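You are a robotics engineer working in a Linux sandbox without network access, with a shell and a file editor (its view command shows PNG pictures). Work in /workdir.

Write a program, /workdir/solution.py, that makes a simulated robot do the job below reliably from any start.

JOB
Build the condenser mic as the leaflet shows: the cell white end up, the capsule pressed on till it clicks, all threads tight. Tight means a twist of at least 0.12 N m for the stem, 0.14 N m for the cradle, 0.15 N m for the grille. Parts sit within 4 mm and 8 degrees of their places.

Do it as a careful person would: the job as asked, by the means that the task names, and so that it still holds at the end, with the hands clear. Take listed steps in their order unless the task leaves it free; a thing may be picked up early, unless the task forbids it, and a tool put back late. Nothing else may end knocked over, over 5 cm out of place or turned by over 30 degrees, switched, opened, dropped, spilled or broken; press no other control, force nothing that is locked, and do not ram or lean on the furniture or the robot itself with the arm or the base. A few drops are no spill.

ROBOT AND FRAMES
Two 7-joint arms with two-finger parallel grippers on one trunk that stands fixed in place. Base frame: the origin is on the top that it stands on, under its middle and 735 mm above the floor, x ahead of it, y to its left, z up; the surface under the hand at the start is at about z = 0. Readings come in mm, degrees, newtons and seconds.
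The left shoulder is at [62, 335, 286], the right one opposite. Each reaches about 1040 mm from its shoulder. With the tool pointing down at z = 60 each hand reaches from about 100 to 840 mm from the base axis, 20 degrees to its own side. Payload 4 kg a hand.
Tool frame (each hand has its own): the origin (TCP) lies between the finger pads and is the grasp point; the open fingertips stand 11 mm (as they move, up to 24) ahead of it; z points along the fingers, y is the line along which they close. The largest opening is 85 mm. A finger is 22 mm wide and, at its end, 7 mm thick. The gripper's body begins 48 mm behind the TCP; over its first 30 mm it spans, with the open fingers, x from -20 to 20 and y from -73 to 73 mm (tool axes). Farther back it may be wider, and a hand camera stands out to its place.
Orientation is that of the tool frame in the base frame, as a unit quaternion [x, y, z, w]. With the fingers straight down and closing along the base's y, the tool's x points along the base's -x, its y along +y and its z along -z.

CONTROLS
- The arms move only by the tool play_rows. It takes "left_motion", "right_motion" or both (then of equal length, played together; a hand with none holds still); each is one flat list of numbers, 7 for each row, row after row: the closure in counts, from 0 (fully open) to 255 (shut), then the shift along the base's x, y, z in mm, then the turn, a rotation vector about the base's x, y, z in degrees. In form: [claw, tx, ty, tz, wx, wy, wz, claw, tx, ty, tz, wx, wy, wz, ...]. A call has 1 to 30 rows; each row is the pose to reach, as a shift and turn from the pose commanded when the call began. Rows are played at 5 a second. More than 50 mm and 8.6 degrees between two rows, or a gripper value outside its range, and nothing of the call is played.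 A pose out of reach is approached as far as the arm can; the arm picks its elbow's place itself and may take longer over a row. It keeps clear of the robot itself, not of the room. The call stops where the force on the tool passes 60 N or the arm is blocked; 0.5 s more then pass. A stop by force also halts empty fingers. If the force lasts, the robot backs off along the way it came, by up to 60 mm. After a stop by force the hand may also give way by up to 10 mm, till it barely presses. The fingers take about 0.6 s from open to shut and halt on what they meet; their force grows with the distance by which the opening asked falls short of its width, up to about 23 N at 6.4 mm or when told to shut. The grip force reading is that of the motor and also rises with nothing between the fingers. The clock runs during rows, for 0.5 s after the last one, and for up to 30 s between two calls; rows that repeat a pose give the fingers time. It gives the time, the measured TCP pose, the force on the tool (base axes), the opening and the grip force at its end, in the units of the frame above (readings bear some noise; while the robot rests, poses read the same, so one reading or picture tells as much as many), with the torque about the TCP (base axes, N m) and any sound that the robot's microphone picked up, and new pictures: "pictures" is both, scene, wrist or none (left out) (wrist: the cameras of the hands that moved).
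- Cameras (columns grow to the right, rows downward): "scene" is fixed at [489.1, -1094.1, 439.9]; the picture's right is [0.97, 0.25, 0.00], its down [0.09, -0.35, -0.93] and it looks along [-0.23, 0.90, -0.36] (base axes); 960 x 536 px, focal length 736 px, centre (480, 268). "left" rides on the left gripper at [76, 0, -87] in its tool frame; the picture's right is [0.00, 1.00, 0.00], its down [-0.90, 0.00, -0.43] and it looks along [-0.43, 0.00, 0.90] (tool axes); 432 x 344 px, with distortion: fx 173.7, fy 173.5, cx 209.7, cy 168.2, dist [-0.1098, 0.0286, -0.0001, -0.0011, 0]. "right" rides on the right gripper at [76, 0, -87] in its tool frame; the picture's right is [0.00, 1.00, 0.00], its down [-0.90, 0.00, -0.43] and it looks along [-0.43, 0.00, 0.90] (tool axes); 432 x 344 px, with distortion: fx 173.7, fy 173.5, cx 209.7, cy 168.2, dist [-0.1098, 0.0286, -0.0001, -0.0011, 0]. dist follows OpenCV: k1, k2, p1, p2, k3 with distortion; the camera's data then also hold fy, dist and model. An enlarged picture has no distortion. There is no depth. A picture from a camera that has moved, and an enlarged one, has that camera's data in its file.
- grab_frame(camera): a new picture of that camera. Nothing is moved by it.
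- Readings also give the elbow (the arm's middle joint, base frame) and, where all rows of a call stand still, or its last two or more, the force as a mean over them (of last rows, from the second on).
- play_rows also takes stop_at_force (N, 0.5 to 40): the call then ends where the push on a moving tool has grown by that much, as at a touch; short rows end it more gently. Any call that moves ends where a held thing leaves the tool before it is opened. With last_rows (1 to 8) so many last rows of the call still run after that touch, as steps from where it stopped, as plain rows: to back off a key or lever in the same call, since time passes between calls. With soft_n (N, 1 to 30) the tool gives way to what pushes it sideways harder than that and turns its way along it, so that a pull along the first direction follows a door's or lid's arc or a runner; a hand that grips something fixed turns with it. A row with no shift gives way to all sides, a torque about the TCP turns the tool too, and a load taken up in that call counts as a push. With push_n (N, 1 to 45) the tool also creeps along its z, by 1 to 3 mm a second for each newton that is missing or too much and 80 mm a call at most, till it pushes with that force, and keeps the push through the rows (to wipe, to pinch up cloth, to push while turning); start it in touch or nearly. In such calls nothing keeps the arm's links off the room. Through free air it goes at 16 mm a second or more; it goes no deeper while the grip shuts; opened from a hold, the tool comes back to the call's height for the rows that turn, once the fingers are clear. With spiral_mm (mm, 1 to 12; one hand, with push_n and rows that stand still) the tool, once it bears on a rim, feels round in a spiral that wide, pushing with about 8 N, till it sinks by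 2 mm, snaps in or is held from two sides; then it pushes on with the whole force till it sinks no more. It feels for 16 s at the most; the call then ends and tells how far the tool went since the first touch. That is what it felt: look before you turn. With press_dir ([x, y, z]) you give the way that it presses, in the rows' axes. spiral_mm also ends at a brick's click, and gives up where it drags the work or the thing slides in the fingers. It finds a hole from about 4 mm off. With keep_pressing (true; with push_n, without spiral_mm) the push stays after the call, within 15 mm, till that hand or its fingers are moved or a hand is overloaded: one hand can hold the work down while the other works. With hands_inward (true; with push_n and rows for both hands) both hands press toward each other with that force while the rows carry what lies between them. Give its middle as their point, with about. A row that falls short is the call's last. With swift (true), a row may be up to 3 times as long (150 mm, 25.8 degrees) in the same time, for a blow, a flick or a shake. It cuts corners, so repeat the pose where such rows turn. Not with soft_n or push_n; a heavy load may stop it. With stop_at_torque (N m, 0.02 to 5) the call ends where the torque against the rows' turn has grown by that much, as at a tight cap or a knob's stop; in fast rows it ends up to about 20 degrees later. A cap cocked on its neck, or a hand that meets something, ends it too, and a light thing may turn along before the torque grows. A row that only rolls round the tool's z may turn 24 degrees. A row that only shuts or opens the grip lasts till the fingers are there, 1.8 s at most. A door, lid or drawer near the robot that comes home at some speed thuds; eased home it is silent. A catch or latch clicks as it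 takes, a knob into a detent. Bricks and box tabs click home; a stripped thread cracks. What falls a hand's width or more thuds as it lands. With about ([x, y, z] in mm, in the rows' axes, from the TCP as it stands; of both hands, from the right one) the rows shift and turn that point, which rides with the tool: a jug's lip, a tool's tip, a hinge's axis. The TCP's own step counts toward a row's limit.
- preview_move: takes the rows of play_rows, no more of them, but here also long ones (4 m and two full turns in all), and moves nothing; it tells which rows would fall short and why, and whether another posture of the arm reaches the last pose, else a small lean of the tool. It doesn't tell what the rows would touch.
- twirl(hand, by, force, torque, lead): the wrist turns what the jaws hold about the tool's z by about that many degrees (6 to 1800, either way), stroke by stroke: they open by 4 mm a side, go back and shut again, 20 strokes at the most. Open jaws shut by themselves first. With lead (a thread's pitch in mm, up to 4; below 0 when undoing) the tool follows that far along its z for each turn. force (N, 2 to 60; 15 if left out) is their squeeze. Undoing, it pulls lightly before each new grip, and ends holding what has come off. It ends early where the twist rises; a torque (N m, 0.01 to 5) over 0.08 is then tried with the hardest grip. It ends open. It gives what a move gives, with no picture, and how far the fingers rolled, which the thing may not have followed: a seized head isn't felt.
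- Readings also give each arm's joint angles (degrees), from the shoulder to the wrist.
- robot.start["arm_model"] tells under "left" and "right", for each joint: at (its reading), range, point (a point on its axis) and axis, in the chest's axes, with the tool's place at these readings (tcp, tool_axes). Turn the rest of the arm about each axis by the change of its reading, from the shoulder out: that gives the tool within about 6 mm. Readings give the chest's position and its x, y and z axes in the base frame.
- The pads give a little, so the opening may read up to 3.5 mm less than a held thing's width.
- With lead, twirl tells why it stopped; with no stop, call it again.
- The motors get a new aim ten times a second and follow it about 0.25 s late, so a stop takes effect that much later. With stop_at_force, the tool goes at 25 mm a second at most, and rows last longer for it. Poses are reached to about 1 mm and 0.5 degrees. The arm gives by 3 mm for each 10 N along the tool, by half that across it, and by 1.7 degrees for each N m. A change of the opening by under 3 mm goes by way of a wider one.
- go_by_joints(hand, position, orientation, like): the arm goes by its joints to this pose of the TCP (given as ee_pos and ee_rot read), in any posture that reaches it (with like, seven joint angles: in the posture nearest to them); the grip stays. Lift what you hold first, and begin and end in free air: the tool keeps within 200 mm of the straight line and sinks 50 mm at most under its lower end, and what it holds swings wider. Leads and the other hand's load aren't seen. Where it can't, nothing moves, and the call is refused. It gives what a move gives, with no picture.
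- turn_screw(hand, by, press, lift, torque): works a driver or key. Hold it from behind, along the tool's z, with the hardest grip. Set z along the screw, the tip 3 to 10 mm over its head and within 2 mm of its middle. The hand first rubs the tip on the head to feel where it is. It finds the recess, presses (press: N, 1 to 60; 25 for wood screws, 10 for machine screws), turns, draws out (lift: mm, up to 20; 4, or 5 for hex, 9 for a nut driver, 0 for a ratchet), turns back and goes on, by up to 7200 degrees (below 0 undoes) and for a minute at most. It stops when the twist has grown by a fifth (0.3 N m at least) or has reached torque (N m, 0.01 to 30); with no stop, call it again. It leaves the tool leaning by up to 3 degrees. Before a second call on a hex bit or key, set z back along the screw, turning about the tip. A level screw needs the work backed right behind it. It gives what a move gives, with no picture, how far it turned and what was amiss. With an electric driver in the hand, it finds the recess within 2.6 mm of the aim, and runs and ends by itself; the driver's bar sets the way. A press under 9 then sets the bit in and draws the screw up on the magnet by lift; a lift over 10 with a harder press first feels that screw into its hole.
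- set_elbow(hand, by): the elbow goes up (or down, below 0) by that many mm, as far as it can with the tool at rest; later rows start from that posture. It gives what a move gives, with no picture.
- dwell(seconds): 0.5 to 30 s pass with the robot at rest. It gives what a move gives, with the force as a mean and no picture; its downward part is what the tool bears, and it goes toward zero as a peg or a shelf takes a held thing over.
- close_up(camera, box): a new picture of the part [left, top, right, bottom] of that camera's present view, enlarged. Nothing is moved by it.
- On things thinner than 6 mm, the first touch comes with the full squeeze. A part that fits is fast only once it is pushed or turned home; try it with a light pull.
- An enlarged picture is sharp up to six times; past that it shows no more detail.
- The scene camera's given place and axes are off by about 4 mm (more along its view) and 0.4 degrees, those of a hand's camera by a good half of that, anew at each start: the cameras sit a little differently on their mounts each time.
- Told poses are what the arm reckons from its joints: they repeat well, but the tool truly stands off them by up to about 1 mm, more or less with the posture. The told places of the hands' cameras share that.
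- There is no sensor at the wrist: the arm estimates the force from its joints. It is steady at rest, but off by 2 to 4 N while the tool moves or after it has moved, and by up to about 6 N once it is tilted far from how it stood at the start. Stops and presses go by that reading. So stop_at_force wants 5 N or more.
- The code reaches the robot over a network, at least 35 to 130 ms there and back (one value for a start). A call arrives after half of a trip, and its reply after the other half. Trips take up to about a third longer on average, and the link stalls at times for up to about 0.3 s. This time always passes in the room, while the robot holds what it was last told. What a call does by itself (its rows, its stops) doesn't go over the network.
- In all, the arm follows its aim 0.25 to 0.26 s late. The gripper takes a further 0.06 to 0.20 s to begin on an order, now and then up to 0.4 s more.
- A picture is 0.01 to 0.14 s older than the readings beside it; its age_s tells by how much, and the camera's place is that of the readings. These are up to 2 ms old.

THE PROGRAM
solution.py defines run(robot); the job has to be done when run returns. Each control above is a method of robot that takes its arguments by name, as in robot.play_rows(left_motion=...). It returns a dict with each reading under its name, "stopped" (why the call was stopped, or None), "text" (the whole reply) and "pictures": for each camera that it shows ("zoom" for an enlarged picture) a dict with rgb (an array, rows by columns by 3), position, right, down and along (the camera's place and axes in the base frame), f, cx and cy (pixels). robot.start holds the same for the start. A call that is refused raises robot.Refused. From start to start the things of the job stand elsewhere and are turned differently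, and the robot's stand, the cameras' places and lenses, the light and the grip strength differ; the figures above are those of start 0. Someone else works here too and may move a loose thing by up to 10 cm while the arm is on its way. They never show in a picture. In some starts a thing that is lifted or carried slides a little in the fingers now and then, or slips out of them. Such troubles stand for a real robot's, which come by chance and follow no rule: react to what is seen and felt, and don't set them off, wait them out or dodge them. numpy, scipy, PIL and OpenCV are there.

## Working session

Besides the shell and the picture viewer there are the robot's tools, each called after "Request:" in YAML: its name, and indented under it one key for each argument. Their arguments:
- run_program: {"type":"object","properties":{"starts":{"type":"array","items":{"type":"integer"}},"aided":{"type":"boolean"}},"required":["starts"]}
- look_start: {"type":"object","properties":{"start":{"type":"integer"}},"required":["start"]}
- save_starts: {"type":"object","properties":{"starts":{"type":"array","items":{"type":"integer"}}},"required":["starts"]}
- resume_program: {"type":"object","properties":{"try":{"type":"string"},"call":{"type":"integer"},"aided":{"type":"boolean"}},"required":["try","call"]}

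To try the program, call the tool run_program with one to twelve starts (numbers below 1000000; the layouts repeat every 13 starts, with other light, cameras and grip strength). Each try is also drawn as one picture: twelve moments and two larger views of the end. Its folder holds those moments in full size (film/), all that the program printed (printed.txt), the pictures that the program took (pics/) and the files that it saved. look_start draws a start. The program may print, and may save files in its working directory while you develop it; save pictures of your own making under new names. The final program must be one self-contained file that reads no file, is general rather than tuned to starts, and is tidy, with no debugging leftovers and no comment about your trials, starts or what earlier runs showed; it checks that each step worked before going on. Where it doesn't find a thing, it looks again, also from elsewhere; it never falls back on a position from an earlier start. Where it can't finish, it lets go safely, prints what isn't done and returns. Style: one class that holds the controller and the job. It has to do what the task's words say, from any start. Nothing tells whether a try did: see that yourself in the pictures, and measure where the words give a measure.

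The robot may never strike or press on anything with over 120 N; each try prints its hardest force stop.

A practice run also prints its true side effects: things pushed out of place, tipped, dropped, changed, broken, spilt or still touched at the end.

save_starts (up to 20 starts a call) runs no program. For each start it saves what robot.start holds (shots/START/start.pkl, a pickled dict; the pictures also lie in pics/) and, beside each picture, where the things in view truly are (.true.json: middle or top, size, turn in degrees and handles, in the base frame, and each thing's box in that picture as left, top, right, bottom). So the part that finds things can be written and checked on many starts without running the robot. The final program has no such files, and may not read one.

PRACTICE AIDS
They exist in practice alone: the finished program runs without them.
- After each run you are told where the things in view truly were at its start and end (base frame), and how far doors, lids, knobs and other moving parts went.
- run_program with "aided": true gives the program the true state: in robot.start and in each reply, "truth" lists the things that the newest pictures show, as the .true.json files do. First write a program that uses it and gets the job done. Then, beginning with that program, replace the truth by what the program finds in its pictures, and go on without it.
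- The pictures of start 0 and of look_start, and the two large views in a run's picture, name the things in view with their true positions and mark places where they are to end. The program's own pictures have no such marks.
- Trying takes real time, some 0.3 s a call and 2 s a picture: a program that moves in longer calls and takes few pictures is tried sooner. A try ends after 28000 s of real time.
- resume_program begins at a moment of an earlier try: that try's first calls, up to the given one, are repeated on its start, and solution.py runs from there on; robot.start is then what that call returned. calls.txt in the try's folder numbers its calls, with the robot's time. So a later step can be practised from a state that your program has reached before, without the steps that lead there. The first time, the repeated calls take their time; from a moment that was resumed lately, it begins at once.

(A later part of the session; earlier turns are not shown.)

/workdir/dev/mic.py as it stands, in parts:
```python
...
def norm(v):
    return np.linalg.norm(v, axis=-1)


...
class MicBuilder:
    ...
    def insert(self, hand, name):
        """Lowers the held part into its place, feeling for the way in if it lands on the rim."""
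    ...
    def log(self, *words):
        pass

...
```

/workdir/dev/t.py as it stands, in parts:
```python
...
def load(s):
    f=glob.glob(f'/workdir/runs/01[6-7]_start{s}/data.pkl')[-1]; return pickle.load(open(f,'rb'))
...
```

View /workdir/runs/020_start10/film.png

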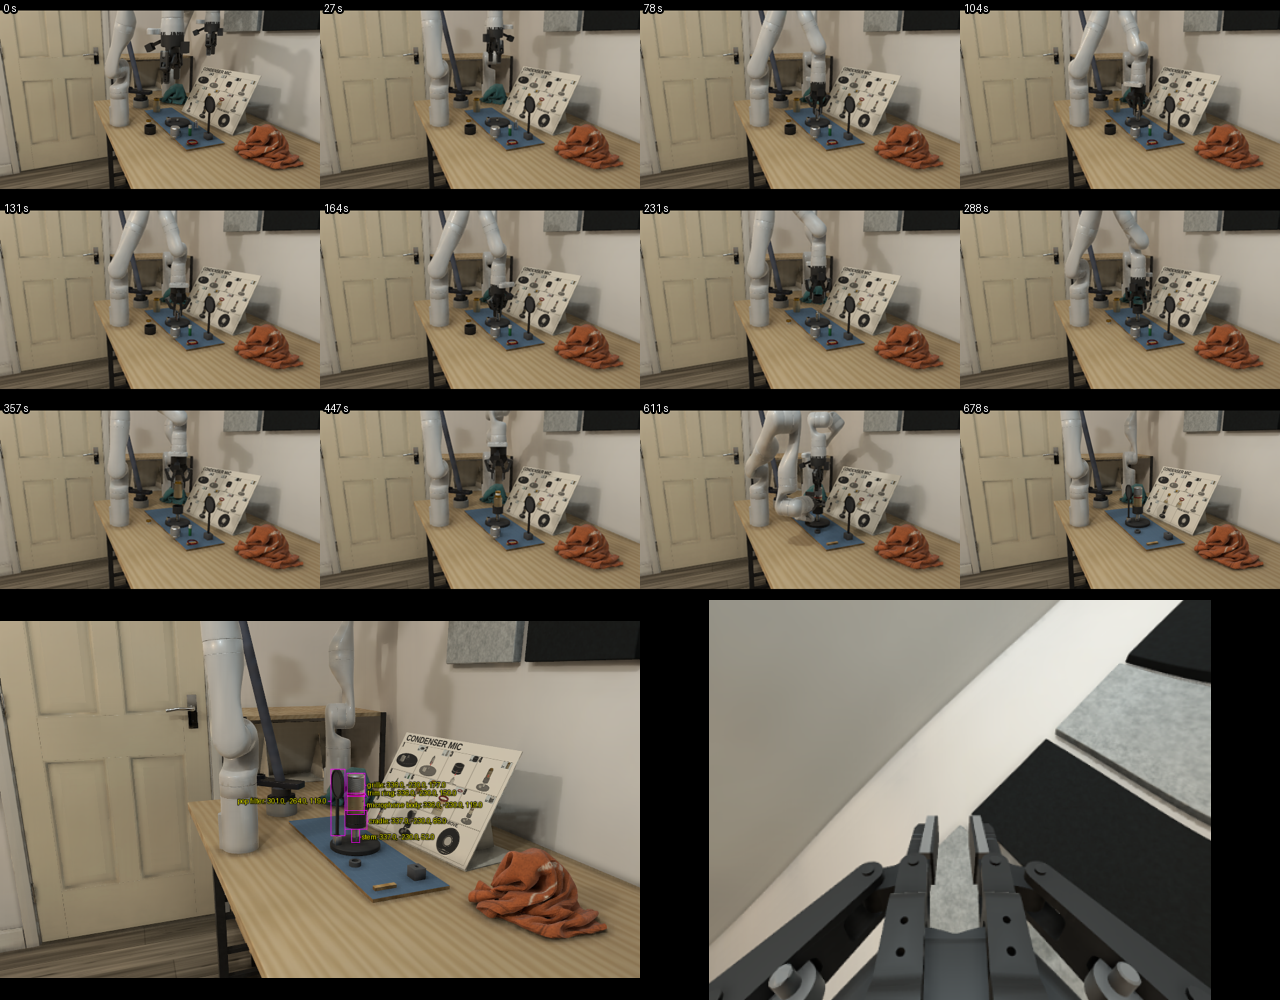

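```bash
cd /workdir/runs; python3 -c "
import cv2,numpy as np,glob
fs=[sorted(glob.glob(f'020_start{s}/fit/*fit_in_hand_filter.jpg'))[0] for s in (10,9,1)]
ims=[cv2.imread(f) for f in fs]
h=min(i.shape[0] for i in ims);w=min(i.shape[1] for i in ims)
cv2.imwrite('/workdir/pics/a.png',cv2.resize(np.vstack([i[:h,:w] for i in ims]),None,fx=1.3,fy=1.3))
"; for s in 7 0 8; do echo "== $s"; sed -n '/PLAN filter/,$p' 020_start$s/log.txt | cut -c1-230 | sed 's/the force on the tool changed.*tool got//' | grep -E '^\[' | head -14; done
```

```text
== 7
[516 t=732 rt=1328] PLAN filter left cost 21 tilt 0 slant 90 
[533 t=752 rt=1352]   closed left filter 8.1 43.5 dF [-1.9 -1.8 -1.3]
[539 t=759 rt=1365]   fit_in_hand filter sup 0.46 d [-1.02 -1.15 -0.05] rot 0.5 tilt 0.3 truth err [ 0.65  1.22 59.67] tilt 0
[541 t=759 rt=1368]   mount foot sup 0.50 d [ 2.14  0.86 -0.08] rot 0.0 tilt 0.0 truth err [ 0.98  0.15 -5.18] tilt 0
[547 t=763 rt=1376]   fit_in_hand filter sup 0.53 d [ 0.53 -4.39  0.32] rot 1.5 tilt 1.6 truth err [ 0.48  0.52 59.13] tilt 0
[552 t=769 rt=1384]   ! play_rows stopped in row 6 (left hand):  [] {'left': [1.1, 0.1, 1.3]}
[552 t=769 rt=1384] inserted filter 38.93059363238031 19 [1.1 0.1 1.3]
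[553 t=786 rt=1429] spiral time_s: 786.0
[553 t=786 rt=1429] SETBACK the filter did not go in
[557 t=788 rt=1435]   fit_in_hand filter sup 0.41 d [ 0.01  0.35 -0.01] rot 0.1 tilt 0.1 truth err [-0.   -1.33 59.33] tilt 2
[559 t=788 rt=1437]   mount foot sup 0.51 d [-0.29 -0.46 -0.1 ] rot 0.0 tilt 0.0 truth err [ 0.69 -0.31 -5.28] tilt 0
[565 t=793 rt=1445]   fit_in_hand filter sup 0.51 d [ 0.27 -0.43  0.05] rot 0.2 tilt 0.1 truth err [-0.02 -1.69 59.29] tilt 2
[570 t=798 rt=1453]   ! play_rows stopped in row 6 (left hand):  [] {'left': [0.0, -1.1, 0.0]}
[570 t=798 rt=1453] inserted filter 38.96605103590008 19 [ 0.  -1.1  0. ]
== 0
[609 t=822 rt=1457] PLAN filter right cost 20 tilt 0 slant 90 
[625 t=839 rt=1483]   closed right filter 8.0 23.1 dF [-0.2  0.  -0.1]
[631 t=844 rt=1495]   fit_in_hand filter sup 0.47 d [ 0.86 -0.66  0.12] rot 0.4 tilt 0.3 truth err [-0.36  1.08 58.53] tilt 0
[633 t=844 rt=1498]   mount foot sup 0.53 d [ 1.77  0.12 -0.1 ] rot 0.0 tilt 0.0 truth err [ 0.15  0.5  -5.32] tilt 0
[639 t=848 rt=1505]   fit_in_hand filter sup 0.52 d [ 0.51 -0.39  0.1 ] rot 0.2 tilt 0.4 truth err [ 0.32  0.46 57.92] tilt 0
[642 t=854 rt=1514] inserted filter 14.34303730059189 19 [ 0.3 -0.2  0.5]
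[645 t=857 rt=1518] inspect filter [-0.24 -0.13 -4.52] 0.41096498018579397
[645 t=857 rt=1518]   inspect filter sup 0.41 d [-0.24 -0.13 -4.52] rot 0.0 tilt 0.0 truth err [ 0.33  0.1  58.46] tilt 0
[645 t=857 rt=1518]   TRUE {'filter': ([301.0, -264.0, 119.0], 0, -46.0), 'foot': ([337.0, -230.0, 29.0], 0, -46.0)}
[647 t=862 rt=1524] END ['stem', 'cradle', 'body', 'cell', 'capsule', 'ring', 'grille', 'filter']
[647 t=862 rt=1524] rss 344.0 cpu 74.638842914
== 8
[656 t=864 rt=1520] PLAN filter right cost 20 tilt 0 slant 90 
[673 t=882 rt=1543]   closed right filter 8.0 25.6 dF [ 0.4  0.8 -0.4]
[679 t=888 rt=1558]   fit_in_hand filter sup 0.59 d [ 3.79 -4.35 -5.4 ] rot 1.8 tilt 1.9 truth err [ 0.55 -0.46 59.33] tilt 0
[681 t=888 rt=1561]   mount foot sup 0.49 d [ 0.56  0.84 -0.07] rot 0.0 tilt 0.0 truth err [ 0.48  0.59 -5.49] tilt 0
[687 t=892 rt=1569]   fit_in_hand filter sup 0.59 d [ 2.36 -2.25  0.34] rot 1.1 tilt 1.1 truth err [ 2.88 -2.08 59.93] tilt 2
[692 t=897 rt=1579]   ! play_rows stopped in row 3 (right hand):  [] {'right': [-0.1, -0.8, 1.5]}
[692 t=897 rt=1579] inserted filter 42.430755113722626 19 [-0.1 -0.8  1.5]
[693 t=914 rt=1625] spiral time_s: 914.5
[693 t=914 rt=1625] SETBACK the filter did not go in
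[697 t=917 rt=1631]   fit_in_hand filter sup 0.55 d [-2.61 -0.31 -0.29] rot 0.8 tilt 0.6 truth err [ 3.2  -1.94 60.84] tilt 3
[699 t=917 rt=1634]   mount foot sup 0.54 d [ 0.1  -0.63 -0.08] rot 0.0 tilt 0.0 truth err [ 0.59 -0.03 -5.58] tilt 0
[705 t=921 rt=1642]   fit_in_hand filter sup 0.59 d [ 0.23 -0.1  -0.13] rot 0.0 tilt 0.3 truth err [ 1.86 -2.51 61.  ] tilt 3
[710 t=926 rt=1651]   ! play_rows stopped in row 4 (right hand):  [] {'right': [-0.4, -1.0, 1.4]}
[710 t=926 rt=1651] inserted filter 41.27779255898252 19 [-0.4 -1.   1.4]
```

View /workdir/pics/a.png

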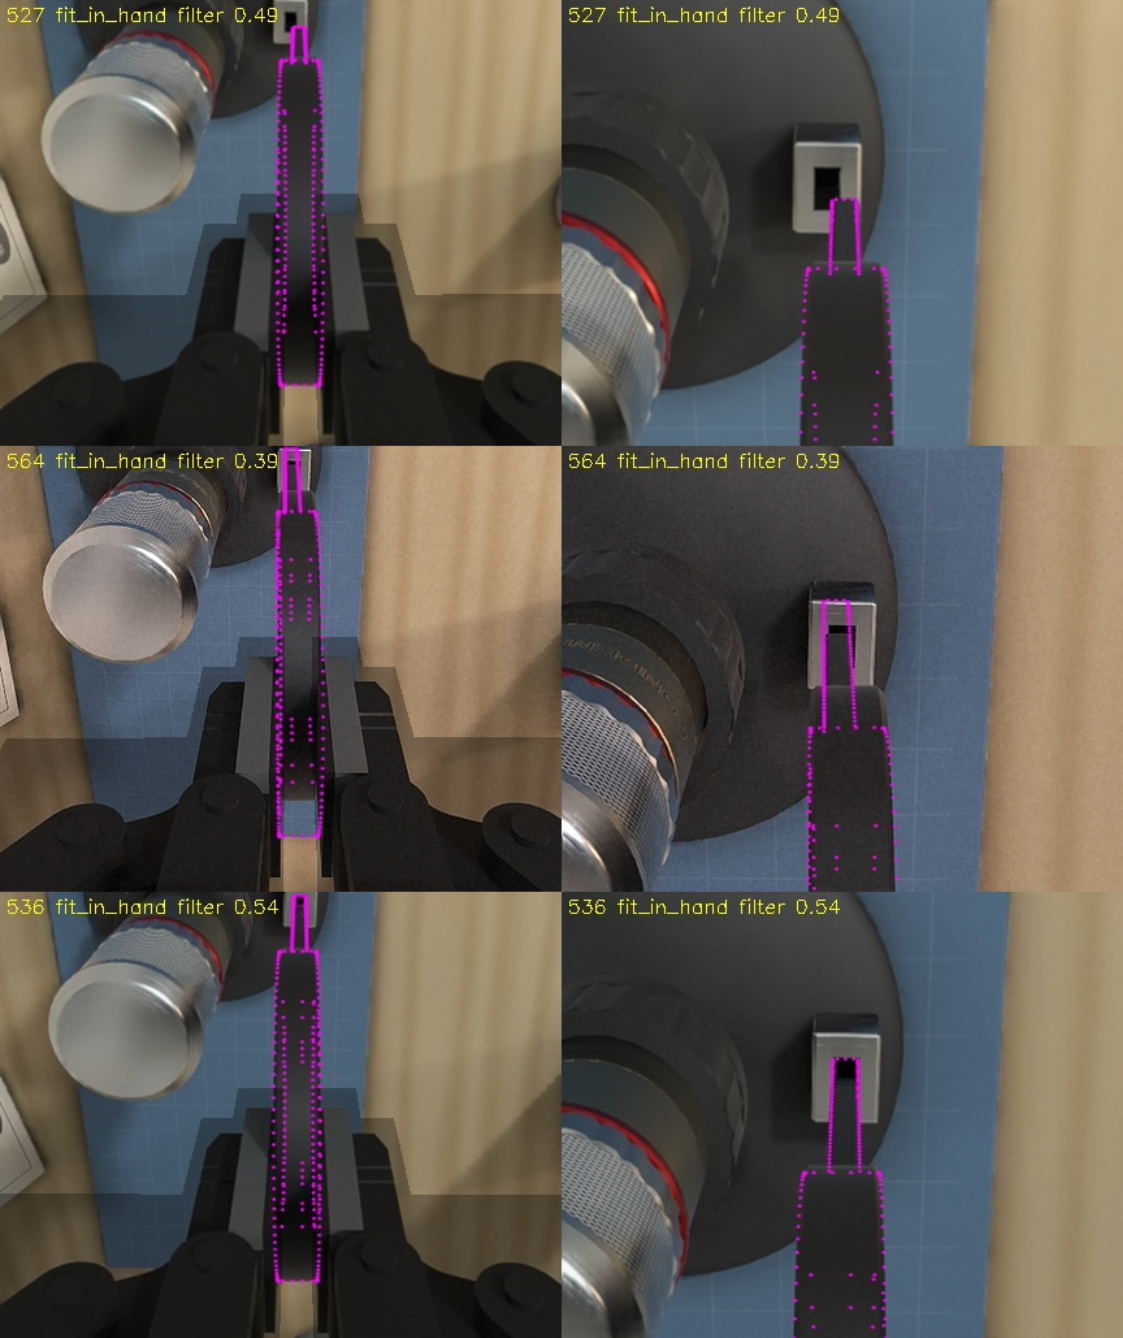

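```bash
cd /workdir/runs; for s in 9 7 10 1 0 8; do echo "== $s"; grep -E "tighten|inserted|pressed|holding|heard|\] inspect" 020_start$s/log.txt | grep -v filter | sed 's/^\[\([0-9]*\) t=[0-9]* rt=[0-9]*\]/\1/; s/np.float64//g; s/\(\.[0-9][0-9]\)[0-9]*/\1/g; s/stopped in row.*tool got//; s/  */ /g' | cut -c1-190; done
```

```text
== 9
62 inserted stem 24.99 24 [ 0.2 -0.4 1.4]
114 tighten stem 1423 release 0.14 [-1 5 4 1 5 6 8 9 24 27 27 37]
145 tighten stem 1465 release 0.13 [ 7 -8 -2 9 17 6 7 9 16 9 14 10 7 14 18 15 16 4 0 7 8 8 2 7 2 -3 1 3]
176 tighten stem 1507 release 0.36 [27 21 26 24 15 18 20 22 22 14 23 20 22 23 16 25 28 21 12 17 12 9 24 12 21 19 16 29]
178 inspect stem [0.18 0.41 0.93] 0.54
205 inserted cradle 63.84 63 [-1.2 0.3 0. ]
272 tighten cradle 1437 release 0.23 [ 2 14 4 0 5 3 1 4 3 7 12 9 18 19 17 7 14 13 19 22 14 16 18 15 21 21 31]
277 tighten cradle 1440 release 0.69 [12 56]
279 inspect cradle [-0.37 -0.29 0.46] 0.43
311 inserted body 70.39 69 [-1.7 2.1 -2.4]
314 inspect body [ 0.23 -0.05 0.76] 0.68
342 inserted cell 111.06 111.3 [-1.2 0.1 0.7]
345 inspect cell [ 0.41 -0.3 1.36] 0.35
373 ! play_rows ['heard: snap'] {'right': [-1.8, 0.2, -0.8]}
373 inserted capsule 151.22 150 [-1.8 0.2 -0.8]
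376 inspect capsule [ 0.12 -0.16 0.19] 0.75
403 inserted ring 139.55 139 [-1. 1. -0.5]
406 inspect ring [0.66 0.32 0.64] 0.48
438 inserted grille 146.30 146 [-1. 0.6 0. ]
454 holding right {'left': 60.14, 'right': 45.63} [-0.17 0.97 -0.17] [ 0.4 -1.1 -0.5] [-34.4 60.4 -2.8 115. -46. 81.2 -5.2]
510 tighten grille 1075 release 0.22 [ -3 -4 -8 -1 -3 -17 3 -9 -8 14 1 13 6 0 11 21 27 23 16 38]
516 tighten grille 1078 release 0.15 [26 40]
536 tighten grille 1104 release 0.5 [24 9 4 14 14 26 25 8 -8 -5 -1 8 13 18 19 29 40]
538 inspect grille [0.39 0.01 0.92] 0.63
== 7
74 inserted stem 25.71 24 [1.1 1.2 1.1]
125 tighten stem 1422 release 0.08 [ 5 2 4 6 17 24 26 25 23 28 30]
143 tighten stem 1444 release 0.37 [15 19 21 15 11 7 5 5 7 9 3 5 14 29 31]
145 inspect stem [-0.44 0.17 0.31] 0.65
174 inserted cradle 64.47 63 [-0.3 0.7 1.9]
238 tighten cradle 1439 release 0.6 [-4 1 0 -5 -5 -9 -4 -8 -6 -2 1 4 0 3 1 -7 0 -5 -3 1 3 0 4 35]
240 inspect cradle [-0.53 -0.47 0.53] 0.52
270 inserted body 70.12 69 [ 0.8 2.8 -3.9]
273 inspect body [ 0.03 -1.06 0.2 ] 0.62
306 inserted cell 111.00 111.3 [-0.3 -0.2 -0.6]
309 inspect cell [ 0.25 -0.13 1.08] 0.35
337 ! play_rows ['heard: snap'] {'right': [-0.2, 0.5, 1.0]}
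337 inserted capsule 151.27 150 [-0.2 0.5 1. ]
340 inspect capsule [0.15 0.59 0.87] 0.68
377 inserted ring 139.57 139 [ 1.1 -0.4 1. ]
380 inspect ring [ 0.3 -0.14 0.83] 0.44
433 inserted grille 150.23 146 [ 0.5 -0.6 0.1]
447 holding left {'left': 48.01, 'right': 55.01} [-0.34 -0.93 -0.17] [-1.4 0.8 -0.4] [ -9.1 63.8 -6.6 136.1 -69.9 67. 16.9]
510 tighten grille 1078 release 0.41 [ 4 5 4 1 -5 6 4 8 4 11 9 4 17 14 15 8 17 22 22 19 18 35]
512 inspect grille [ 0.47 -0.22 0.44] 0.60
== 10
67 inserted stem 25.82 24 [1. 1.1 2.4]
135 tighten stem 1447 release 0.23 [ -1 -3 -8 -13 -13 -11 -14 -8 -6 2 -1 -1 -13 -12 1 -5 1 14 7 4 -4 -4 -6 -2 -5 -4 6 0]
137 inspect stem [ 0.97 -0.07 0.44] 0.59
191 inserted cradle 63.91 63 [ 2.3 -1.2 3.1]
254 tighten cradle 1434 release 0.22 [-3 -1 6 12 16 13 13 1 -2 6 7 4 11 9 11 16 21 24 30]
262 tighten cradle 1441 release 0.31 [16 19 15 10 33]
264 inspect cradle [ 0.41 -0.51 -0.36] 0.51
293 inserted body 70.39 69 [ 1.6 -0.6 0.4]
296 inspect body [-0.25 -0.37 0.83] 0.66
323 inserted cell 111.87 111.3 [0.5 0.2 2.7]
326 inspect cell [ 0.46 -0.35 2.2 ] 0.36
360 ! play_rows ['heard: snap'] {'left': [-0.5, -0.3, 0.3]}
360 inserted capsule 151.09 150 [-0.5 -0.3 0.3]
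363 inspect capsule [-0.18 -0.04 0.41] 0.72
399 inserted ring 139.57 139 [ 0.4 -0.4 3.1]
402 inspect ring [ 0.21 -0.11 -0.45] 0.45
429 inserted grille 146.77 146 [ 0.8 -0.3 3.5]
441 holding right {'left': 59.96, 'right': 45.62} [ 0. 0.98 -0.17] [ 0. -0.1 1. ] [-40.8 60.5 -3.4 122.5 -51.2 75.8 0.3]
500 tighten grille 1080 release 0.38 [11 17 8 10 12 12 7 -2 2 -3 9 -7 5 5 12 21 9 8 12 4 23 30 39]
502 inspect grille [-0.68 0.21 1.53] 0.63
== 1
69 inserted stem 29.61 24 [ 0.1 -0.9 -0.8]
133 tighten stem 1442 release 0.28 [-8 -6 3 5 0 -4 0 -9 -6 -3 7 5 14 13 13 14 9 11 13 19 23 27 23 16 8 10 16 33]
135 inspect stem [-0.89 -0.05 -0.48] 0.59
165 inserted cradle 63.52 63 [0.1 0.3 0.1]
228 tighten cradle 1447 release 0.31 [-3 5 6 2 -1 9 4 8 4 21 21 20 25 24 24 27 18 24 30 30 24 17 10 8 20 27 24 41]
230 inspect cradle [ 0.42 0.01 -0.81] 0.54
260 inserted body 69.40 69 [ 0.8 -1.3 -1.4]
263 inspect body [-0.52 -0.22 0.89] 0.67
298 inserted cell 111.86 111.3 [ 0.7 -0.1 1.1]
301 inspect cell [ 0.17 -0.43 1.86] 0.36
336 ! play_rows ['heard: snap'] {'left': [1.0, -2.9, 1.8]}
336 inserted capsule 150.80 150 [ 1. -2.9 1.8]
339 inspect capsule [-0.5 0.02 0.51] 0.68
375 inserted ring 140.01 139 [-0.4 -0.5 2.2]
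378 inspect ring [-0.37 -0.08 0.57] 0.45
431 inserted grille 146.80 146 [ 0.1 -1.4 0.7]
445 holding right {'left': 60.38, 'right': 45.57} [-0.17 0.97 -0.17] [0.2 0.9 0.2] [-34. 60.4 -2.4 115.1 -45.9 81.2 -4.7]
504 tighten grille 1080 release 0.2 [ 0 4 0 3 2 0 1 -6 2 -2 4 -3 7 14 11 10 4 15 22 22 30 26 40]
511 tighten grille 1084 release 0.32 [25 26 34]
513 inspect grille [ 0.35 -0.25 0.54] 0.64
== 0
68 inserted stem 25.16 24 [ 0.9 -0.3 -1.6]
126 tighten stem 1432 release 0.26 [ 8 12 23 21 12 12 11 7 4 16 11 5 3 8 8 15 29 31]
128 inspect stem [0.1 0.31 1.22] 0.64
156 inserted cradle 64.15 63 [ 0.5 -0.8 0.2]
218 tighten cradle 1432 release 0.14 [ 5 9 17 10 6 15 15 14 14 9 13 16 21 26 26 22 23 32]
246 tighten cradle 1468 release 0.6 [ 11 14 8 2 10 12 1 -5 -6 0 -13 -13 -2 -1 10 13 -3 -1 -7 -7 -17 -4 22 33]
248 inspect cradle [-0.25 -0.54 -0.01] 0.61
306 inserted body 70.41 69 [ 0.9 -2. -3.4]
309 inspect body [-0.11 0.18 0.24] 0.63
345 inserted cell 111.87 111.3 [-0.5 1.5 8.9]
348 inspect cell [-0.26 -0.81 0.71] 0.37
384 ! play_rows ['heard: snap'] {'right': [1.1, 0.0, 0.8]}
384 inserted capsule 150.57 150 [1.1 0. 0.8]
387 inspect capsule [ 0.34 -0.09 -0.86] 0.66
419 inserted ring 139.59 139 [ 1.3 -0.8 -0.4]
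422 inspect ring [-0.25 0.03 0.44] 0.46
530 inserted grille 146.90 146 [-0.6 -0.9 -1.1]
543 holding right {'left': 60.17, 'right': 45.61} [ 0. 0.98 -0.17] [-1.1 -0.1 1.4] [-40.5 60.8 -3. 122.4 -51.2 76.3 0.7]
603 tighten grille 1081 release 0.34 [ -4 -14 -4 -5 -24 -24 -16 -8 2 5 3 9 4 -6 6 12 13 9 19 21 18 25 26 38]
605 inspect grille [ 0.1 -0.04 1.28] 0.65
== 8
71 inserted stem 24.02 24 [ 1.6 -1.1 1.6]
134 tighten stem 1441 release 0.11 [ 0 2 10 18 2 -10 -5 5 1 3 6 -3 9 9 9 9 13 21 14 10 5 15 15 23 25 13 28 16]
166 tighten stem 1483 release 0.24 [15 6 2 4 19 20 13 21 16 5 17 5 8 8 6 -5 2 21 19 6 15 19 9 12 18 7 3 6]
168 inspect stem [0.63 0.69 1.16] 0.61
195 inserted cradle 63.15 63 [-0.6 -1.4 0.9]
254 tighten cradle 1434 release 0.44 [-10 5 11 9 4 8 17 19 13 9 6 22 19 12 26 14 27 13 38]
256 inspect cradle [ 0.25 0.53 -0.29] 0.52
287 inserted body 69.48 69 [ 0.9 -0.9 -1.1]
290 inspect body [-0.32 -0.58 0.6 ] 0.67
371 inserted cell 110.74 111.3 [-1. 1.1 5.9]
374 inspect cell [ 0.46 -0.11 0.33] 0.38
435 ! play_rows ['heard: snap'] {'right': [0.2, -1.0, 1.3]}
435 inserted capsule 151.24 150 [ 0.2 -1. 1.3]
438 inspect capsule [-0.26 0.65 1.7 ] 0.70
458 ! go_by_joints stopped (right hand): the held thing left the tool; the commanded pose is now the measured one ['heard: thud'] {}
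545 inserted ring 139.61 139 [ 0.7 -0.7 2.1]
548 inspect ring [0.77 0.11 0.63] 0.48
578 inserted grille 146.93 146 [ 1. -1.7 2.4]
591 holding right {'left': 60.15, 'right': 45.60} [ 0. 0.98 -0.17] [0.1 0.3 0.5] [-40.5 60.5 -3.4 122.3 -51.1 76. 0.2]
650 tighten grille 1080 release 0.38 [ 4 0 -10 -8 6 -8 1 5 8 5 4 1 20 6 21 6 11 21 19 30 24 27 32]
652 inspect grille [-1.08 -0.34 0.9 ] 0.65
```

```bash
cd /workdir/runs; f(){ sed 's/^\[\([0-9]*\) t=\([0-9]*\) rt=[0-9]*\]/\1 \2s/; s/np.float64//g; s/\(\.[0-9][0-9]\)[0-9]*/\1/g; s/stopped in row.*tool got//; s/  */ /g' | cut -c1-170; }; echo == 0; sed -n '/PLAN grille/,/inserted grille/p' 020_start0/log.txt | f | head -40;  echo == 8; sed -n '/PLAN ring/,/inserted ring/p' 020_start8/log.txt | f | head -40; grep -B3 -A2 "refused" 020_start[708]/log.txt -h | f
```

```text
== 0
422 540s PLAN grille right cost 137 tilt 21 slant 68 (array([180., -45., 9.]), array([0., 0., 1.]))
426 551s fit_at_rest grille sup 0.36 d [ 0.43 0.79 -1.93] rot 7.4 tilt 81.5 truth err [1.24 1.01 2.18] tilt 90
428 552s fit_at_rest grille sup 0.37 d [ 0.66 0.31 -3.69] rot 7.8 tilt 73.7 truth err [1.2 1.04 1.72] tilt 90
435 561s closed right grille 40.0 22.6 dF [-0.3 -0.5 -0.7]
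435 561s SETBACK the grille is not between the fingers
437 564s PLAN grille right cost 100 tilt 29 slant 45 (array([-220., -45., 9.]), array([0., 0., 1.]))
440 577s fit_at_rest grille sup 0.31 d [-1.48 -1.25 -0.28] rot 2.5 tilt 75.9 truth err [-0.41 -0.7 0.53] tilt 90
445 580s fit_at_rest grille sup 0.30 d [ 0.29 -0.08 -2.79] rot 4.7 tilt 72.0 truth err [-1.19 -0.35 -0.64] tilt 90
445 580s note grille False 0.30 [257. 128. 21.] tilt 72 [-1.19 -0.35 -0.64]
451 580s note grille True 0.54 [258. 120. 26.] tilt 106 [-5.72 -6.9 4.32]
451 580s SETBACK the grille was not where it had been
453 585s PLAN grille right cost 144 tilt 8 slant 98 (array([-135., 5., 30.]), array([-0.7, 0.7, 0. ]))
456 610s fit_at_rest grille sup 0.28 d [-5.03 -1.06 -3.06] rot 6.3 tilt 100.8 truth err [-9.26 -8.85 3.31] tilt 90
456 610s note grille False 0.28 [257. 116. 25.] tilt 101 [-9.26 -8.85 3.31]
462 610s note grille True 0.60 [258. 128. 21.] tilt 90 [-0.35 -1.26 -0.91]
462 610s SETBACK the grille was not where it had been
464 614s PLAN grille right cost 120 tilt 22 slant 68 (array([180., -45., 9.]), array([0., 0., 1.]))
467 619s fit_at_rest grille sup 0.44 d [1.21 1.69 0.41] rot 4.3 tilt 85.6 truth err [0.74 0.47 1.36] tilt 90
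472 622s fit_at_rest grille sup 0.31 d [ 1.54 0.8 -1.37] rot 9.1 tilt 76.5 truth err [1.43 1.31 3.8 ] tilt 90
479 630s closed right grille 40.4 22.7 dF [1.6 0.6 3.2]
484 638s SETBACK go_by_joints was refused: it found no way there; nothing moved
489 647s fit_in_hand grille sup 0.43 d [-0.08 -0.13 -0.13] rot 0.1 tilt 0.1 truth err [-2.33 -4.62 3.93] tilt 12
494 652s ! play_rows [] {'right': [-0.5, 0.8, 0.3]}
497 654s fit_at_rest grille sup 0.62 d [-0.17 -0.76 0.04] rot 0.0 tilt 0.0 truth err [ 0.15 -0.91 -0.46] tilt 0
497 654s PLAN grille right cost 19 tilt 0 slant 0 
502 666s fit_at_rest grille sup 0.56 d [0.85 0.32 0.07] rot 0.0 tilt 0.0 truth err [ 1.01 -0.59 -0.39] tilt 0
507 669s fit_at_rest grille sup 0.57 d [-0.13 -0.18 0.08] rot 0.0 tilt 0.0 truth err [ 0.88 -0.77 -0.31] tilt 0
514 678s closed right grille 42.4 22.9 dF [ 0.5 -0.2 2.4]
519 692s fit_in_hand grille sup 0.57 d [ 0.11 -0.06 -0.51] rot 0.2 tilt 0.4 truth err [0.17 0.06 0.69] tilt 0
520 692s mount body sup 0.38 d [0.22 0.62 0. ] rot 0.0 tilt 0.0 truth err [ 0.47 0.65 -0.47] tilt 0
525 696s fit_in_hand grille sup 0.59 d [-0. 0.02 -0.25] rot 0.2 tilt 0.1 truth err [ 0.26 -0.04 0.93] tilt 1
530 701s ! play_rows [] {'right': [-0.6, -0.9, -1.1]}
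530 701s inserted grille 146.90 146 [-0.6 -0.9 -1.1]
== 8
438 596s PLAN ring right cost 26 tilt 0 slant 0 
442 608s fit_at_rest ring sup 0.78 d [-0.86 1.4 -0.04] rot 0.0 tilt 0.0 truth err [ 0.87 -0.59 0.42] tilt 0
447 612s fit_at_rest ring sup 0.80 d [ 0.09 0.18 -0.03] rot 0.0 tilt 0.0 truth err [ 0.96 -0.41 0.39] tilt 0
454 620s closed right ring 42.4 25.9 dF [ 0.1 -0.1 -0.1]
458 625s ! go_by_joints stopped (right hand): the held thing left the tool; the commanded pose is now the measured one ['heard: thud'] {}
458 625s SETBACK the right arm was stopped on its way: stopped (right hand): the held thing left the tool; the commanded pose is now the measured one
459 625s SETBACK the ring is not between the fingers
485 647s note filter True 0.62 [219. 46. 163.] tilt 0 [ 1.28 0.36 58.8 ]
485 647s note ring False 0.13 [248. -49. 19.] tilt 0 [ 35.98 -57.61 8.08]
485 647s note ring True 0.73 [182. -32. 13.] tilt 0 [0.86 0.56 1.97]
485 647s note grille True 0.53 [ 101. -162. 25.] tilt 0 [ 1.43 0.07 -0.44]
485 647s PLAN ring right cost 27 tilt 0 slant 0 
489 659s fit_at_rest ring sup 0.55 d [-1.06 -0.98 -0.1 ] rot 0.0 tilt 0.0 truth err [-0.2 -0.42 1.87] tilt 0
494 663s fit_at_rest ring sup 0.55 d [ 0.04 -0.18 -0.15] rot 0.0 tilt 0.0 truth err [-0.16 -0.6 1.72] tilt 0
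501 670s closed right ring 0.0 18.8 dF [1.7 0. 5.5]
501 670s SETBACK the ring is not between the fingers
503 673s PLAN ring right cost 24 tilt 0 slant 0 
506 675s fit_at_rest ring sup 0.23 d [-1.66 0.43 -0. ] rot 0.0 tilt 0.0 truth err [ 5.18 -1.17 1.72] tilt 0
506 675s note ring False 0.23 [180. -35. 13.] tilt 0 [ 5.18 -1.17 1.72]
512 675s note ring True 0.75 [176. -37. 11.] tilt 0 [ 1.04 0.31 -0.08]
512 675s SETBACK the ring was not where it had been
514 679s PLAN ring right cost 49 tilt 0 slant 0 
517 682s fit_at_rest ring sup 0.75 d [-0.17 -0.29 -0.02] rot 0.0 tilt 0.0 truth err [ 0.87 0.01 -0.1 ] tilt 0
522 686s fit_at_rest ring sup 0.78 d [-0.21 0.33 -0.01] rot 0.0 tilt 0.0 truth err [ 0.66 0.34 -0.11] tilt 0
529 692s closed right ring 42.8 26.0 dF [ 0.2 0.2 -0.2]
534 699s fit_in_hand ring sup 0.75 d [-0.23 0.47 0.52] rot 0.6 tilt 0.8 truth err [-0.16 1.16 -0.39] tilt 1
535 699s mount body sup 0.61 d [-0.47 1.22 0.04] rot 0.0 tilt 0.0 truth err [ 0.77 1.12 -0.64] tilt 0
540 702s fit_in_hand ring sup 0.78 d [ 0.03 -0.18 0.22] rot 0.3 tilt 0.3 truth err [ 0.83 -0.12 0.02] tilt 1
545 709s ! play_rows [] {'right': [0.7, -0.7, 2.1]}
545 709s inserted ring 139.61 139 [ 0.7 -0.7 2.1]
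467 619s fit_at_rest grille sup 0.44 d [1.21 1.69 0.41] rot 4.3 tilt 85.6 truth err [0.74 0.47 1.36] tilt 90
472 622s fit_at_rest grille sup 0.31 d [ 1.54 0.8 -1.37] rot 9.1 tilt 76.5 truth err [1.43 1.31 3.8 ] tilt 90
479 630s closed right grille 40.4 22.7 dF [1.6 0.6 3.2]
484 638s SETBACK go_by_joints was refused: it found no way there; nothing moved
489 647s fit_in_hand grille sup 0.43 d [-0.08 -0.13 -0.13] rot 0.1 tilt 0.1 truth err [-2.33 -4.62 3.93] tilt 12
494 652s ! play_rows [] {'right': [-0.5, 0.8, 0.3]}
--
340 445s inspect capsule sup 0.68 d [0.15 0.59 0.87] rot 0.0 tilt 0.0 truth err [-0.22 0.2 0.52] tilt 0
340 445s TRUE {'capsule': ([224.0, 48.0, 169.0], 0, -42.0), 'foot': ([224.0, 49.0, 29.0], 0, -92.0)}
340 445s PLAN ring left cost 43 tilt 0 slant 0 
345 462s SETBACK go_by_joints was refused: it found no way there; nothing moved
345 462s PLAN ring left cost 23 tilt 0 slant 0 
351 476s fit_at_rest ring sup 0.72 d [-0.38 -0.38 -0.09] rot 0.0 tilt 0.0 truth err [0.68 0.1 0.7 ] tilt 0
--
574 809s inspect filter [ 0.09 0.24 -4.07] 0.47
574 809s inspect filter sup 0.47 d [ 0.09 0.24 -4.07] rot 0.0 tilt 0.0 truth err [ 0.4 0.41 58.95] tilt 0
574 809s TRUE {'filter': ([175.0, 50.0, 119.0], 0, -92.0), 'foot': ([224.0, 49.0, 29.0], 0, -92.0)}
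577 815s SETBACK go_by_joints was refused: it found no way there; nothing moved
577 815s END ['stem', 'cradle', 'body', 'cell', 'capsule', 'ring', 'grille', 'filter']
577 815s rss 348.02 cpu 46.37
--
294 402s fit_at_rest cell sup 0.65 d [0.18 0.39 1.77] rot 1.7 tilt 89.6 truth err [1.2 0.83 0.69] tilt 90
299 406s fit_at_rest cell sup 0.61 d [-0.36 0.51 -0.05] rot 0.3 tilt 89.7 truth err [0.94 1.25 0.58] tilt 90
306 413s closed left cell 13.6 25.8 dF [ 0.1 0.4 -0.5]
309 415s SETBACK go_by_joints was refused: it found no way there; nothing moved
312 433s fit_in_hand cell sup 0.63 d [ 1.54 -0.06 -3.87] rot 2.1 tilt 87.9 truth err [ 1.46 1.05 -2.38] tilt 90
317 440s ! play_rows [] {'left': [0.1, -1.2, 1.8]}
```

```bash
cd /workdir/dev; cat > yaws.py <<'E'
import sys,pickle,re,glob; sys.path.insert(0,'/workdir/dev')
import mic
for d in sys.argv[1:]:
    S=pickle.load(open(d+'/shots.pkl','rb')); L=open(d+'/log.txt').read(); o=[d[-11:]]
    def last(n,c,after=False):
        xs=[(s['call'],s['truth'][n]['yaw']) for s in S if n in s['truth'] and (s['call']>=c if after else s['call']<=c)]
        return (xs[0] if after else xs[-1]) if xs else (0,999)
    for n,on in (('stem','foot'),('cradle','stem'),('grille','body')):
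        a=re.findall(r'\[(\d+) .*inserted '+n,L); b=re.findall(r'\[(\d+) .*tighten '+n+r' (\d+)',L)
        if not a or not b: continue
        a=int(a[-1]); c=int(b[-1][0]); w=lambda x:(x+180)%360-180
        d1=w(last(n,a)[1]-last(n,c,True)[1]); d0=w(last(on,a)[1]-last(on,c,True)[1]); df=w(last('foot',a)[1]-last('foot',c,True)[1])
        o.append(f'{n} rolled {b[-1][1]} own {d1:.0f} under {d0:.0f} foot {df:.0f} |')
    print(*o)
E
python3 yaws.py ../runs/020_start*; python3 -c "
import cv2,numpy as np,glob
fs=sorted(glob.glob('/workdir/runs/020_start0/fit/*fit_at_rest_grille.jpg'))[:6]
ims=[cv2.resize(cv2.imread(f),(432,344)) for f in fs]
cv2.imwrite('/workdir/pics/a.png',np.vstack([np.hstack(ims[:3]),np.hstack(ims[3:])]))
"
```

```text
/020_start0 stem rolled 1432 own -9 under 0 foot 0 | cradle rolled 1468 own 9 under 10 foot 1 | grille rolled 1081 own 0 under 0 foot 0 |
/020_start1 stem rolled 1442 own -6 under 0 foot 0 | cradle rolled 1447 own 4 under 6 foot 1 | grille rolled 1084 own 1 under -1 foot 0 |
020_start10 stem rolled 1447 own 0 under 0 foot 0 | cradle rolled 1441 own 0 under 0 foot 1 | grille rolled 1080 own -1 under 0 foot 0 |
/020_start7 stem rolled 1444 own 0 under 0 foot 0 | cradle rolled 1439 own 1 under 1 foot 2 | grille rolled 1078 own -1 under -4 foot 0 |
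/020_start8 stem rolled 1483 own 0 under 1 foot 1 | cradle rolled 1434 own -3 under 0 foot 0 | grille rolled 1080 own -1 under 0 foot 0 |
/020_start9 stem rolled 1507 own 1 under 1 foot 1 | cradle rolled 1440 own 0 under 0 foot 0 | grille rolled 1104 own 11 under 2 foot 0 |
```

View /workdir/pics/a.png

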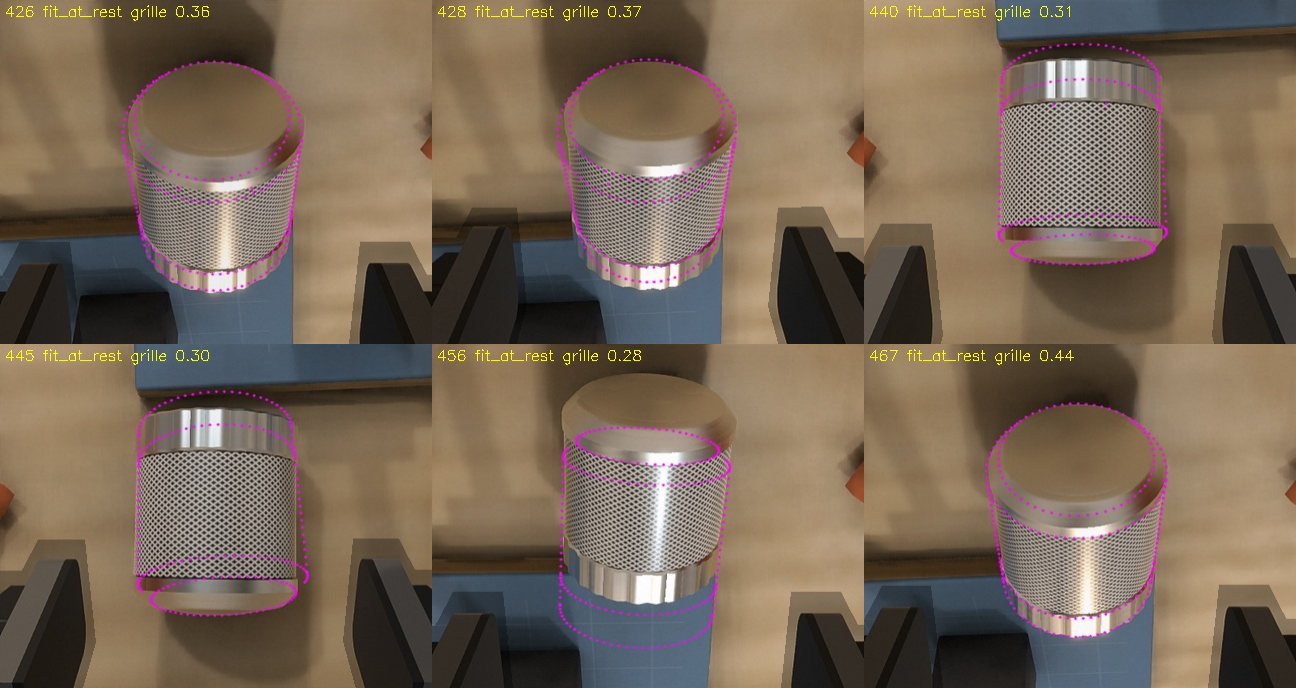

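```bash
cd /workdir/dev; cat > ev.py <<'E'
"""events in aided runs: things moved before being touched; slides in hand"""
import sys,pickle,re,glob; sys.path.insert(0,'/workdir/dev')
import mic,numpy as np
for d in sys.argv[1:]:
    S=pickle.load(open(d+'/shots.pkl','rb')); L=open(d+'/log.txt').read(); o=[d[-11:]]
    for n in list(mic.STEPS)+['foot']:
        c=re.findall(r'\[(\d+) .*closed \w+ '+n,L); c=int(c[0]) if c else 60
        P=[(s['call'],np.array(s['truth'][n]['centre'])) for s in S if n in s['truth'] and s['call']<c]
        for a,b in zip(P,P[1:]):
            if np.linalg.norm(a[1]-b[1])>3: o.append(f'MOVED {n} {a[0]}-{b[0]} {b[1]-a[1]}')
    for m in re.finditer(r'\[(\d+) .*fit_in_hand (\w+) sup (\S+) d \[(.*?)\] rot (\S+)',L):
        v=np.array(m[4].split(),float)
        if np.linalg.norm(v)>2 or float(m[5])>2.5: o.append(f'[{m[1]} {m[2]} {m[3]} {v.round(1)} r{m[5]}]')
    print(*o)
E
python3 ev.py ../runs/020_start*; grep -h "fit_in_hand" ../runs/020_start*/log.txt | awk '{print $5,$7}' | sort | awk '{a[$1]=a[$1]" "$2} END{for(k in a) print k,a[k]}'; grep -h " mount " ../runs/020_start*/log.txt | awk '{print $5,$7}' | sort | awk '{a[$1]=a[$1]" "$2} END{for(k in a) print "mount",k,a[k]}'; grep -h "closed" ../runs/020_start*/log.txt | awk '{print $6,$7}' | sort | awk '{a[$1]=a[$1]" "$2} END{for(k in a) print k,a[k]}'
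```

```text
/020_start0 [269 body 0.66 [ 0.1 -2.2  0.7] r0.9]
/020_start1 [249 body 0.78 [ 0.4  0.4 -2.4] r0.4] [536 filter 0.54 [ 6.4 -6.3  1.7] r3.1]
020_start10
/020_start7 [424 grille 0.50 [ 0.2 -0.  -3.5] r0.2] [547 filter 0.53 [ 0.5 -4.4  0.3] r1.5]
/020_start8 [66 stem 0.56 [-0.1 -0.2 -2.7] r0.3] [312 cell 0.63 [ 1.5 -0.1 -3.9] r2.1] [397 capsule 0.66 [-0.   3.2  5.5] r0.8] [569 grille 0.55 [ 0.2 -0.5 -4.9] r0.2] [679 filter 0.59 [ 3.8 -4.4 -5.4] r1.8] [687 filter 0.59 [ 2.4 -2.2  0.3] r1.1] [697 filter 0.55 [-2.6 -0.3 -0.3] r0.8]
/020_start9 [564 filter 0.39 [ 9.  -7.4  0.9] r4.7] [590 filter 0.44 [ 6.3 -5.4 -5.4] r2.7]
capsule  0.63 0.65 0.66 0.67 0.69 0.69 0.70 0.71 0.71 0.71 0.72 0.73 0.77
cradle  0.47 0.48 0.48 0.51 0.55 0.55 0.56 0.57 0.58 0.58 0.63 0.64 0.72
cell  0.51 0.62 0.62 0.63 0.64 0.64 0.64 0.65 0.65 0.66 0.66 0.67 0.67 0.69
body  0.66 0.70 0.71 0.71 0.72 0.72 0.75 0.78 0.78 0.78 0.78 0.78 0.79
grille  0.43 0.49 0.50 0.51 0.52 0.55 0.55 0.55 0.55 0.56 0.57 0.57 0.58 0.59 0.60
ring  0.73 0.74 0.75 0.75 0.75 0.76 0.77 0.77 0.77 0.78 0.78 0.80
filter  0.31 0.36 0.38 0.38 0.39 0.40 0.41 0.41 0.42 0.42 0.43 0.44 0.44 0.45 0.45 0.46 0.47 0.48 0.48 0.49 0.50 0.51 0.52 0.52 0.53 0.53 0.53 0.54 0.54 0.55 0.55 0.55 0.56 0.56 0.58 0.59 0.59 0.59 0.59 0.59
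stem  0.53 0.53 0.56 0.57 0.59 0.60 0.60 0.60 0.61 0.62 0.64 0.65
mount cradle  0.38 0.38 0.46 0.46 0.47 0.49
mount body  0.35 0.36 0.38 0.39 0.43 0.43 0.52 0.53 0.54 0.57 0.58 0.59 0.59 0.60 0.61 0.61 0.61 0.61 0.62 0.62 0.62 0.63 0.64 0.65 0.65 0.66 0.66 0.67 0.67 0.70
mount grille  0.56 0.59 0.62 0.63 0.63 0.65
mount foot  0.44 0.45 0.48 0.48 0.49 0.49 0.49 0.49 0.49 0.50 0.50 0.50 0.51 0.51 0.51 0.51 0.51 0.52 0.53 0.53 0.53 0.54 0.54 0.54 0.54 0.56
mount stem  0.57 0.59 0.62 0.63 0.63 0.66
capsule  25.5 25.6 25.6 25.6 25.6 25.7 26.0
cradle  52.4 52.8 53.2 53.2 53.6 53.6 53.6
cell  13.6 14.0 14.0 14.0 14.0 14.0 14.0 14.1
body  40.8 41.2 41.2 41.6 41.6 41.6 41.6 41.6 41.6 41.6 41.6 41.9 42.0
grille  40.0 40.4 42.1 42.4 42.4 42.4 42.4 42.5 42.5 42.8
ring  0.0 42.4 42.4 42.8 42.8 42.8 42.8 42.9
filter  7.9 8.0 8.0 8.0 8.1 8.4
stem  18.7 18.7 18.8 18.8 18.8 18.9
```

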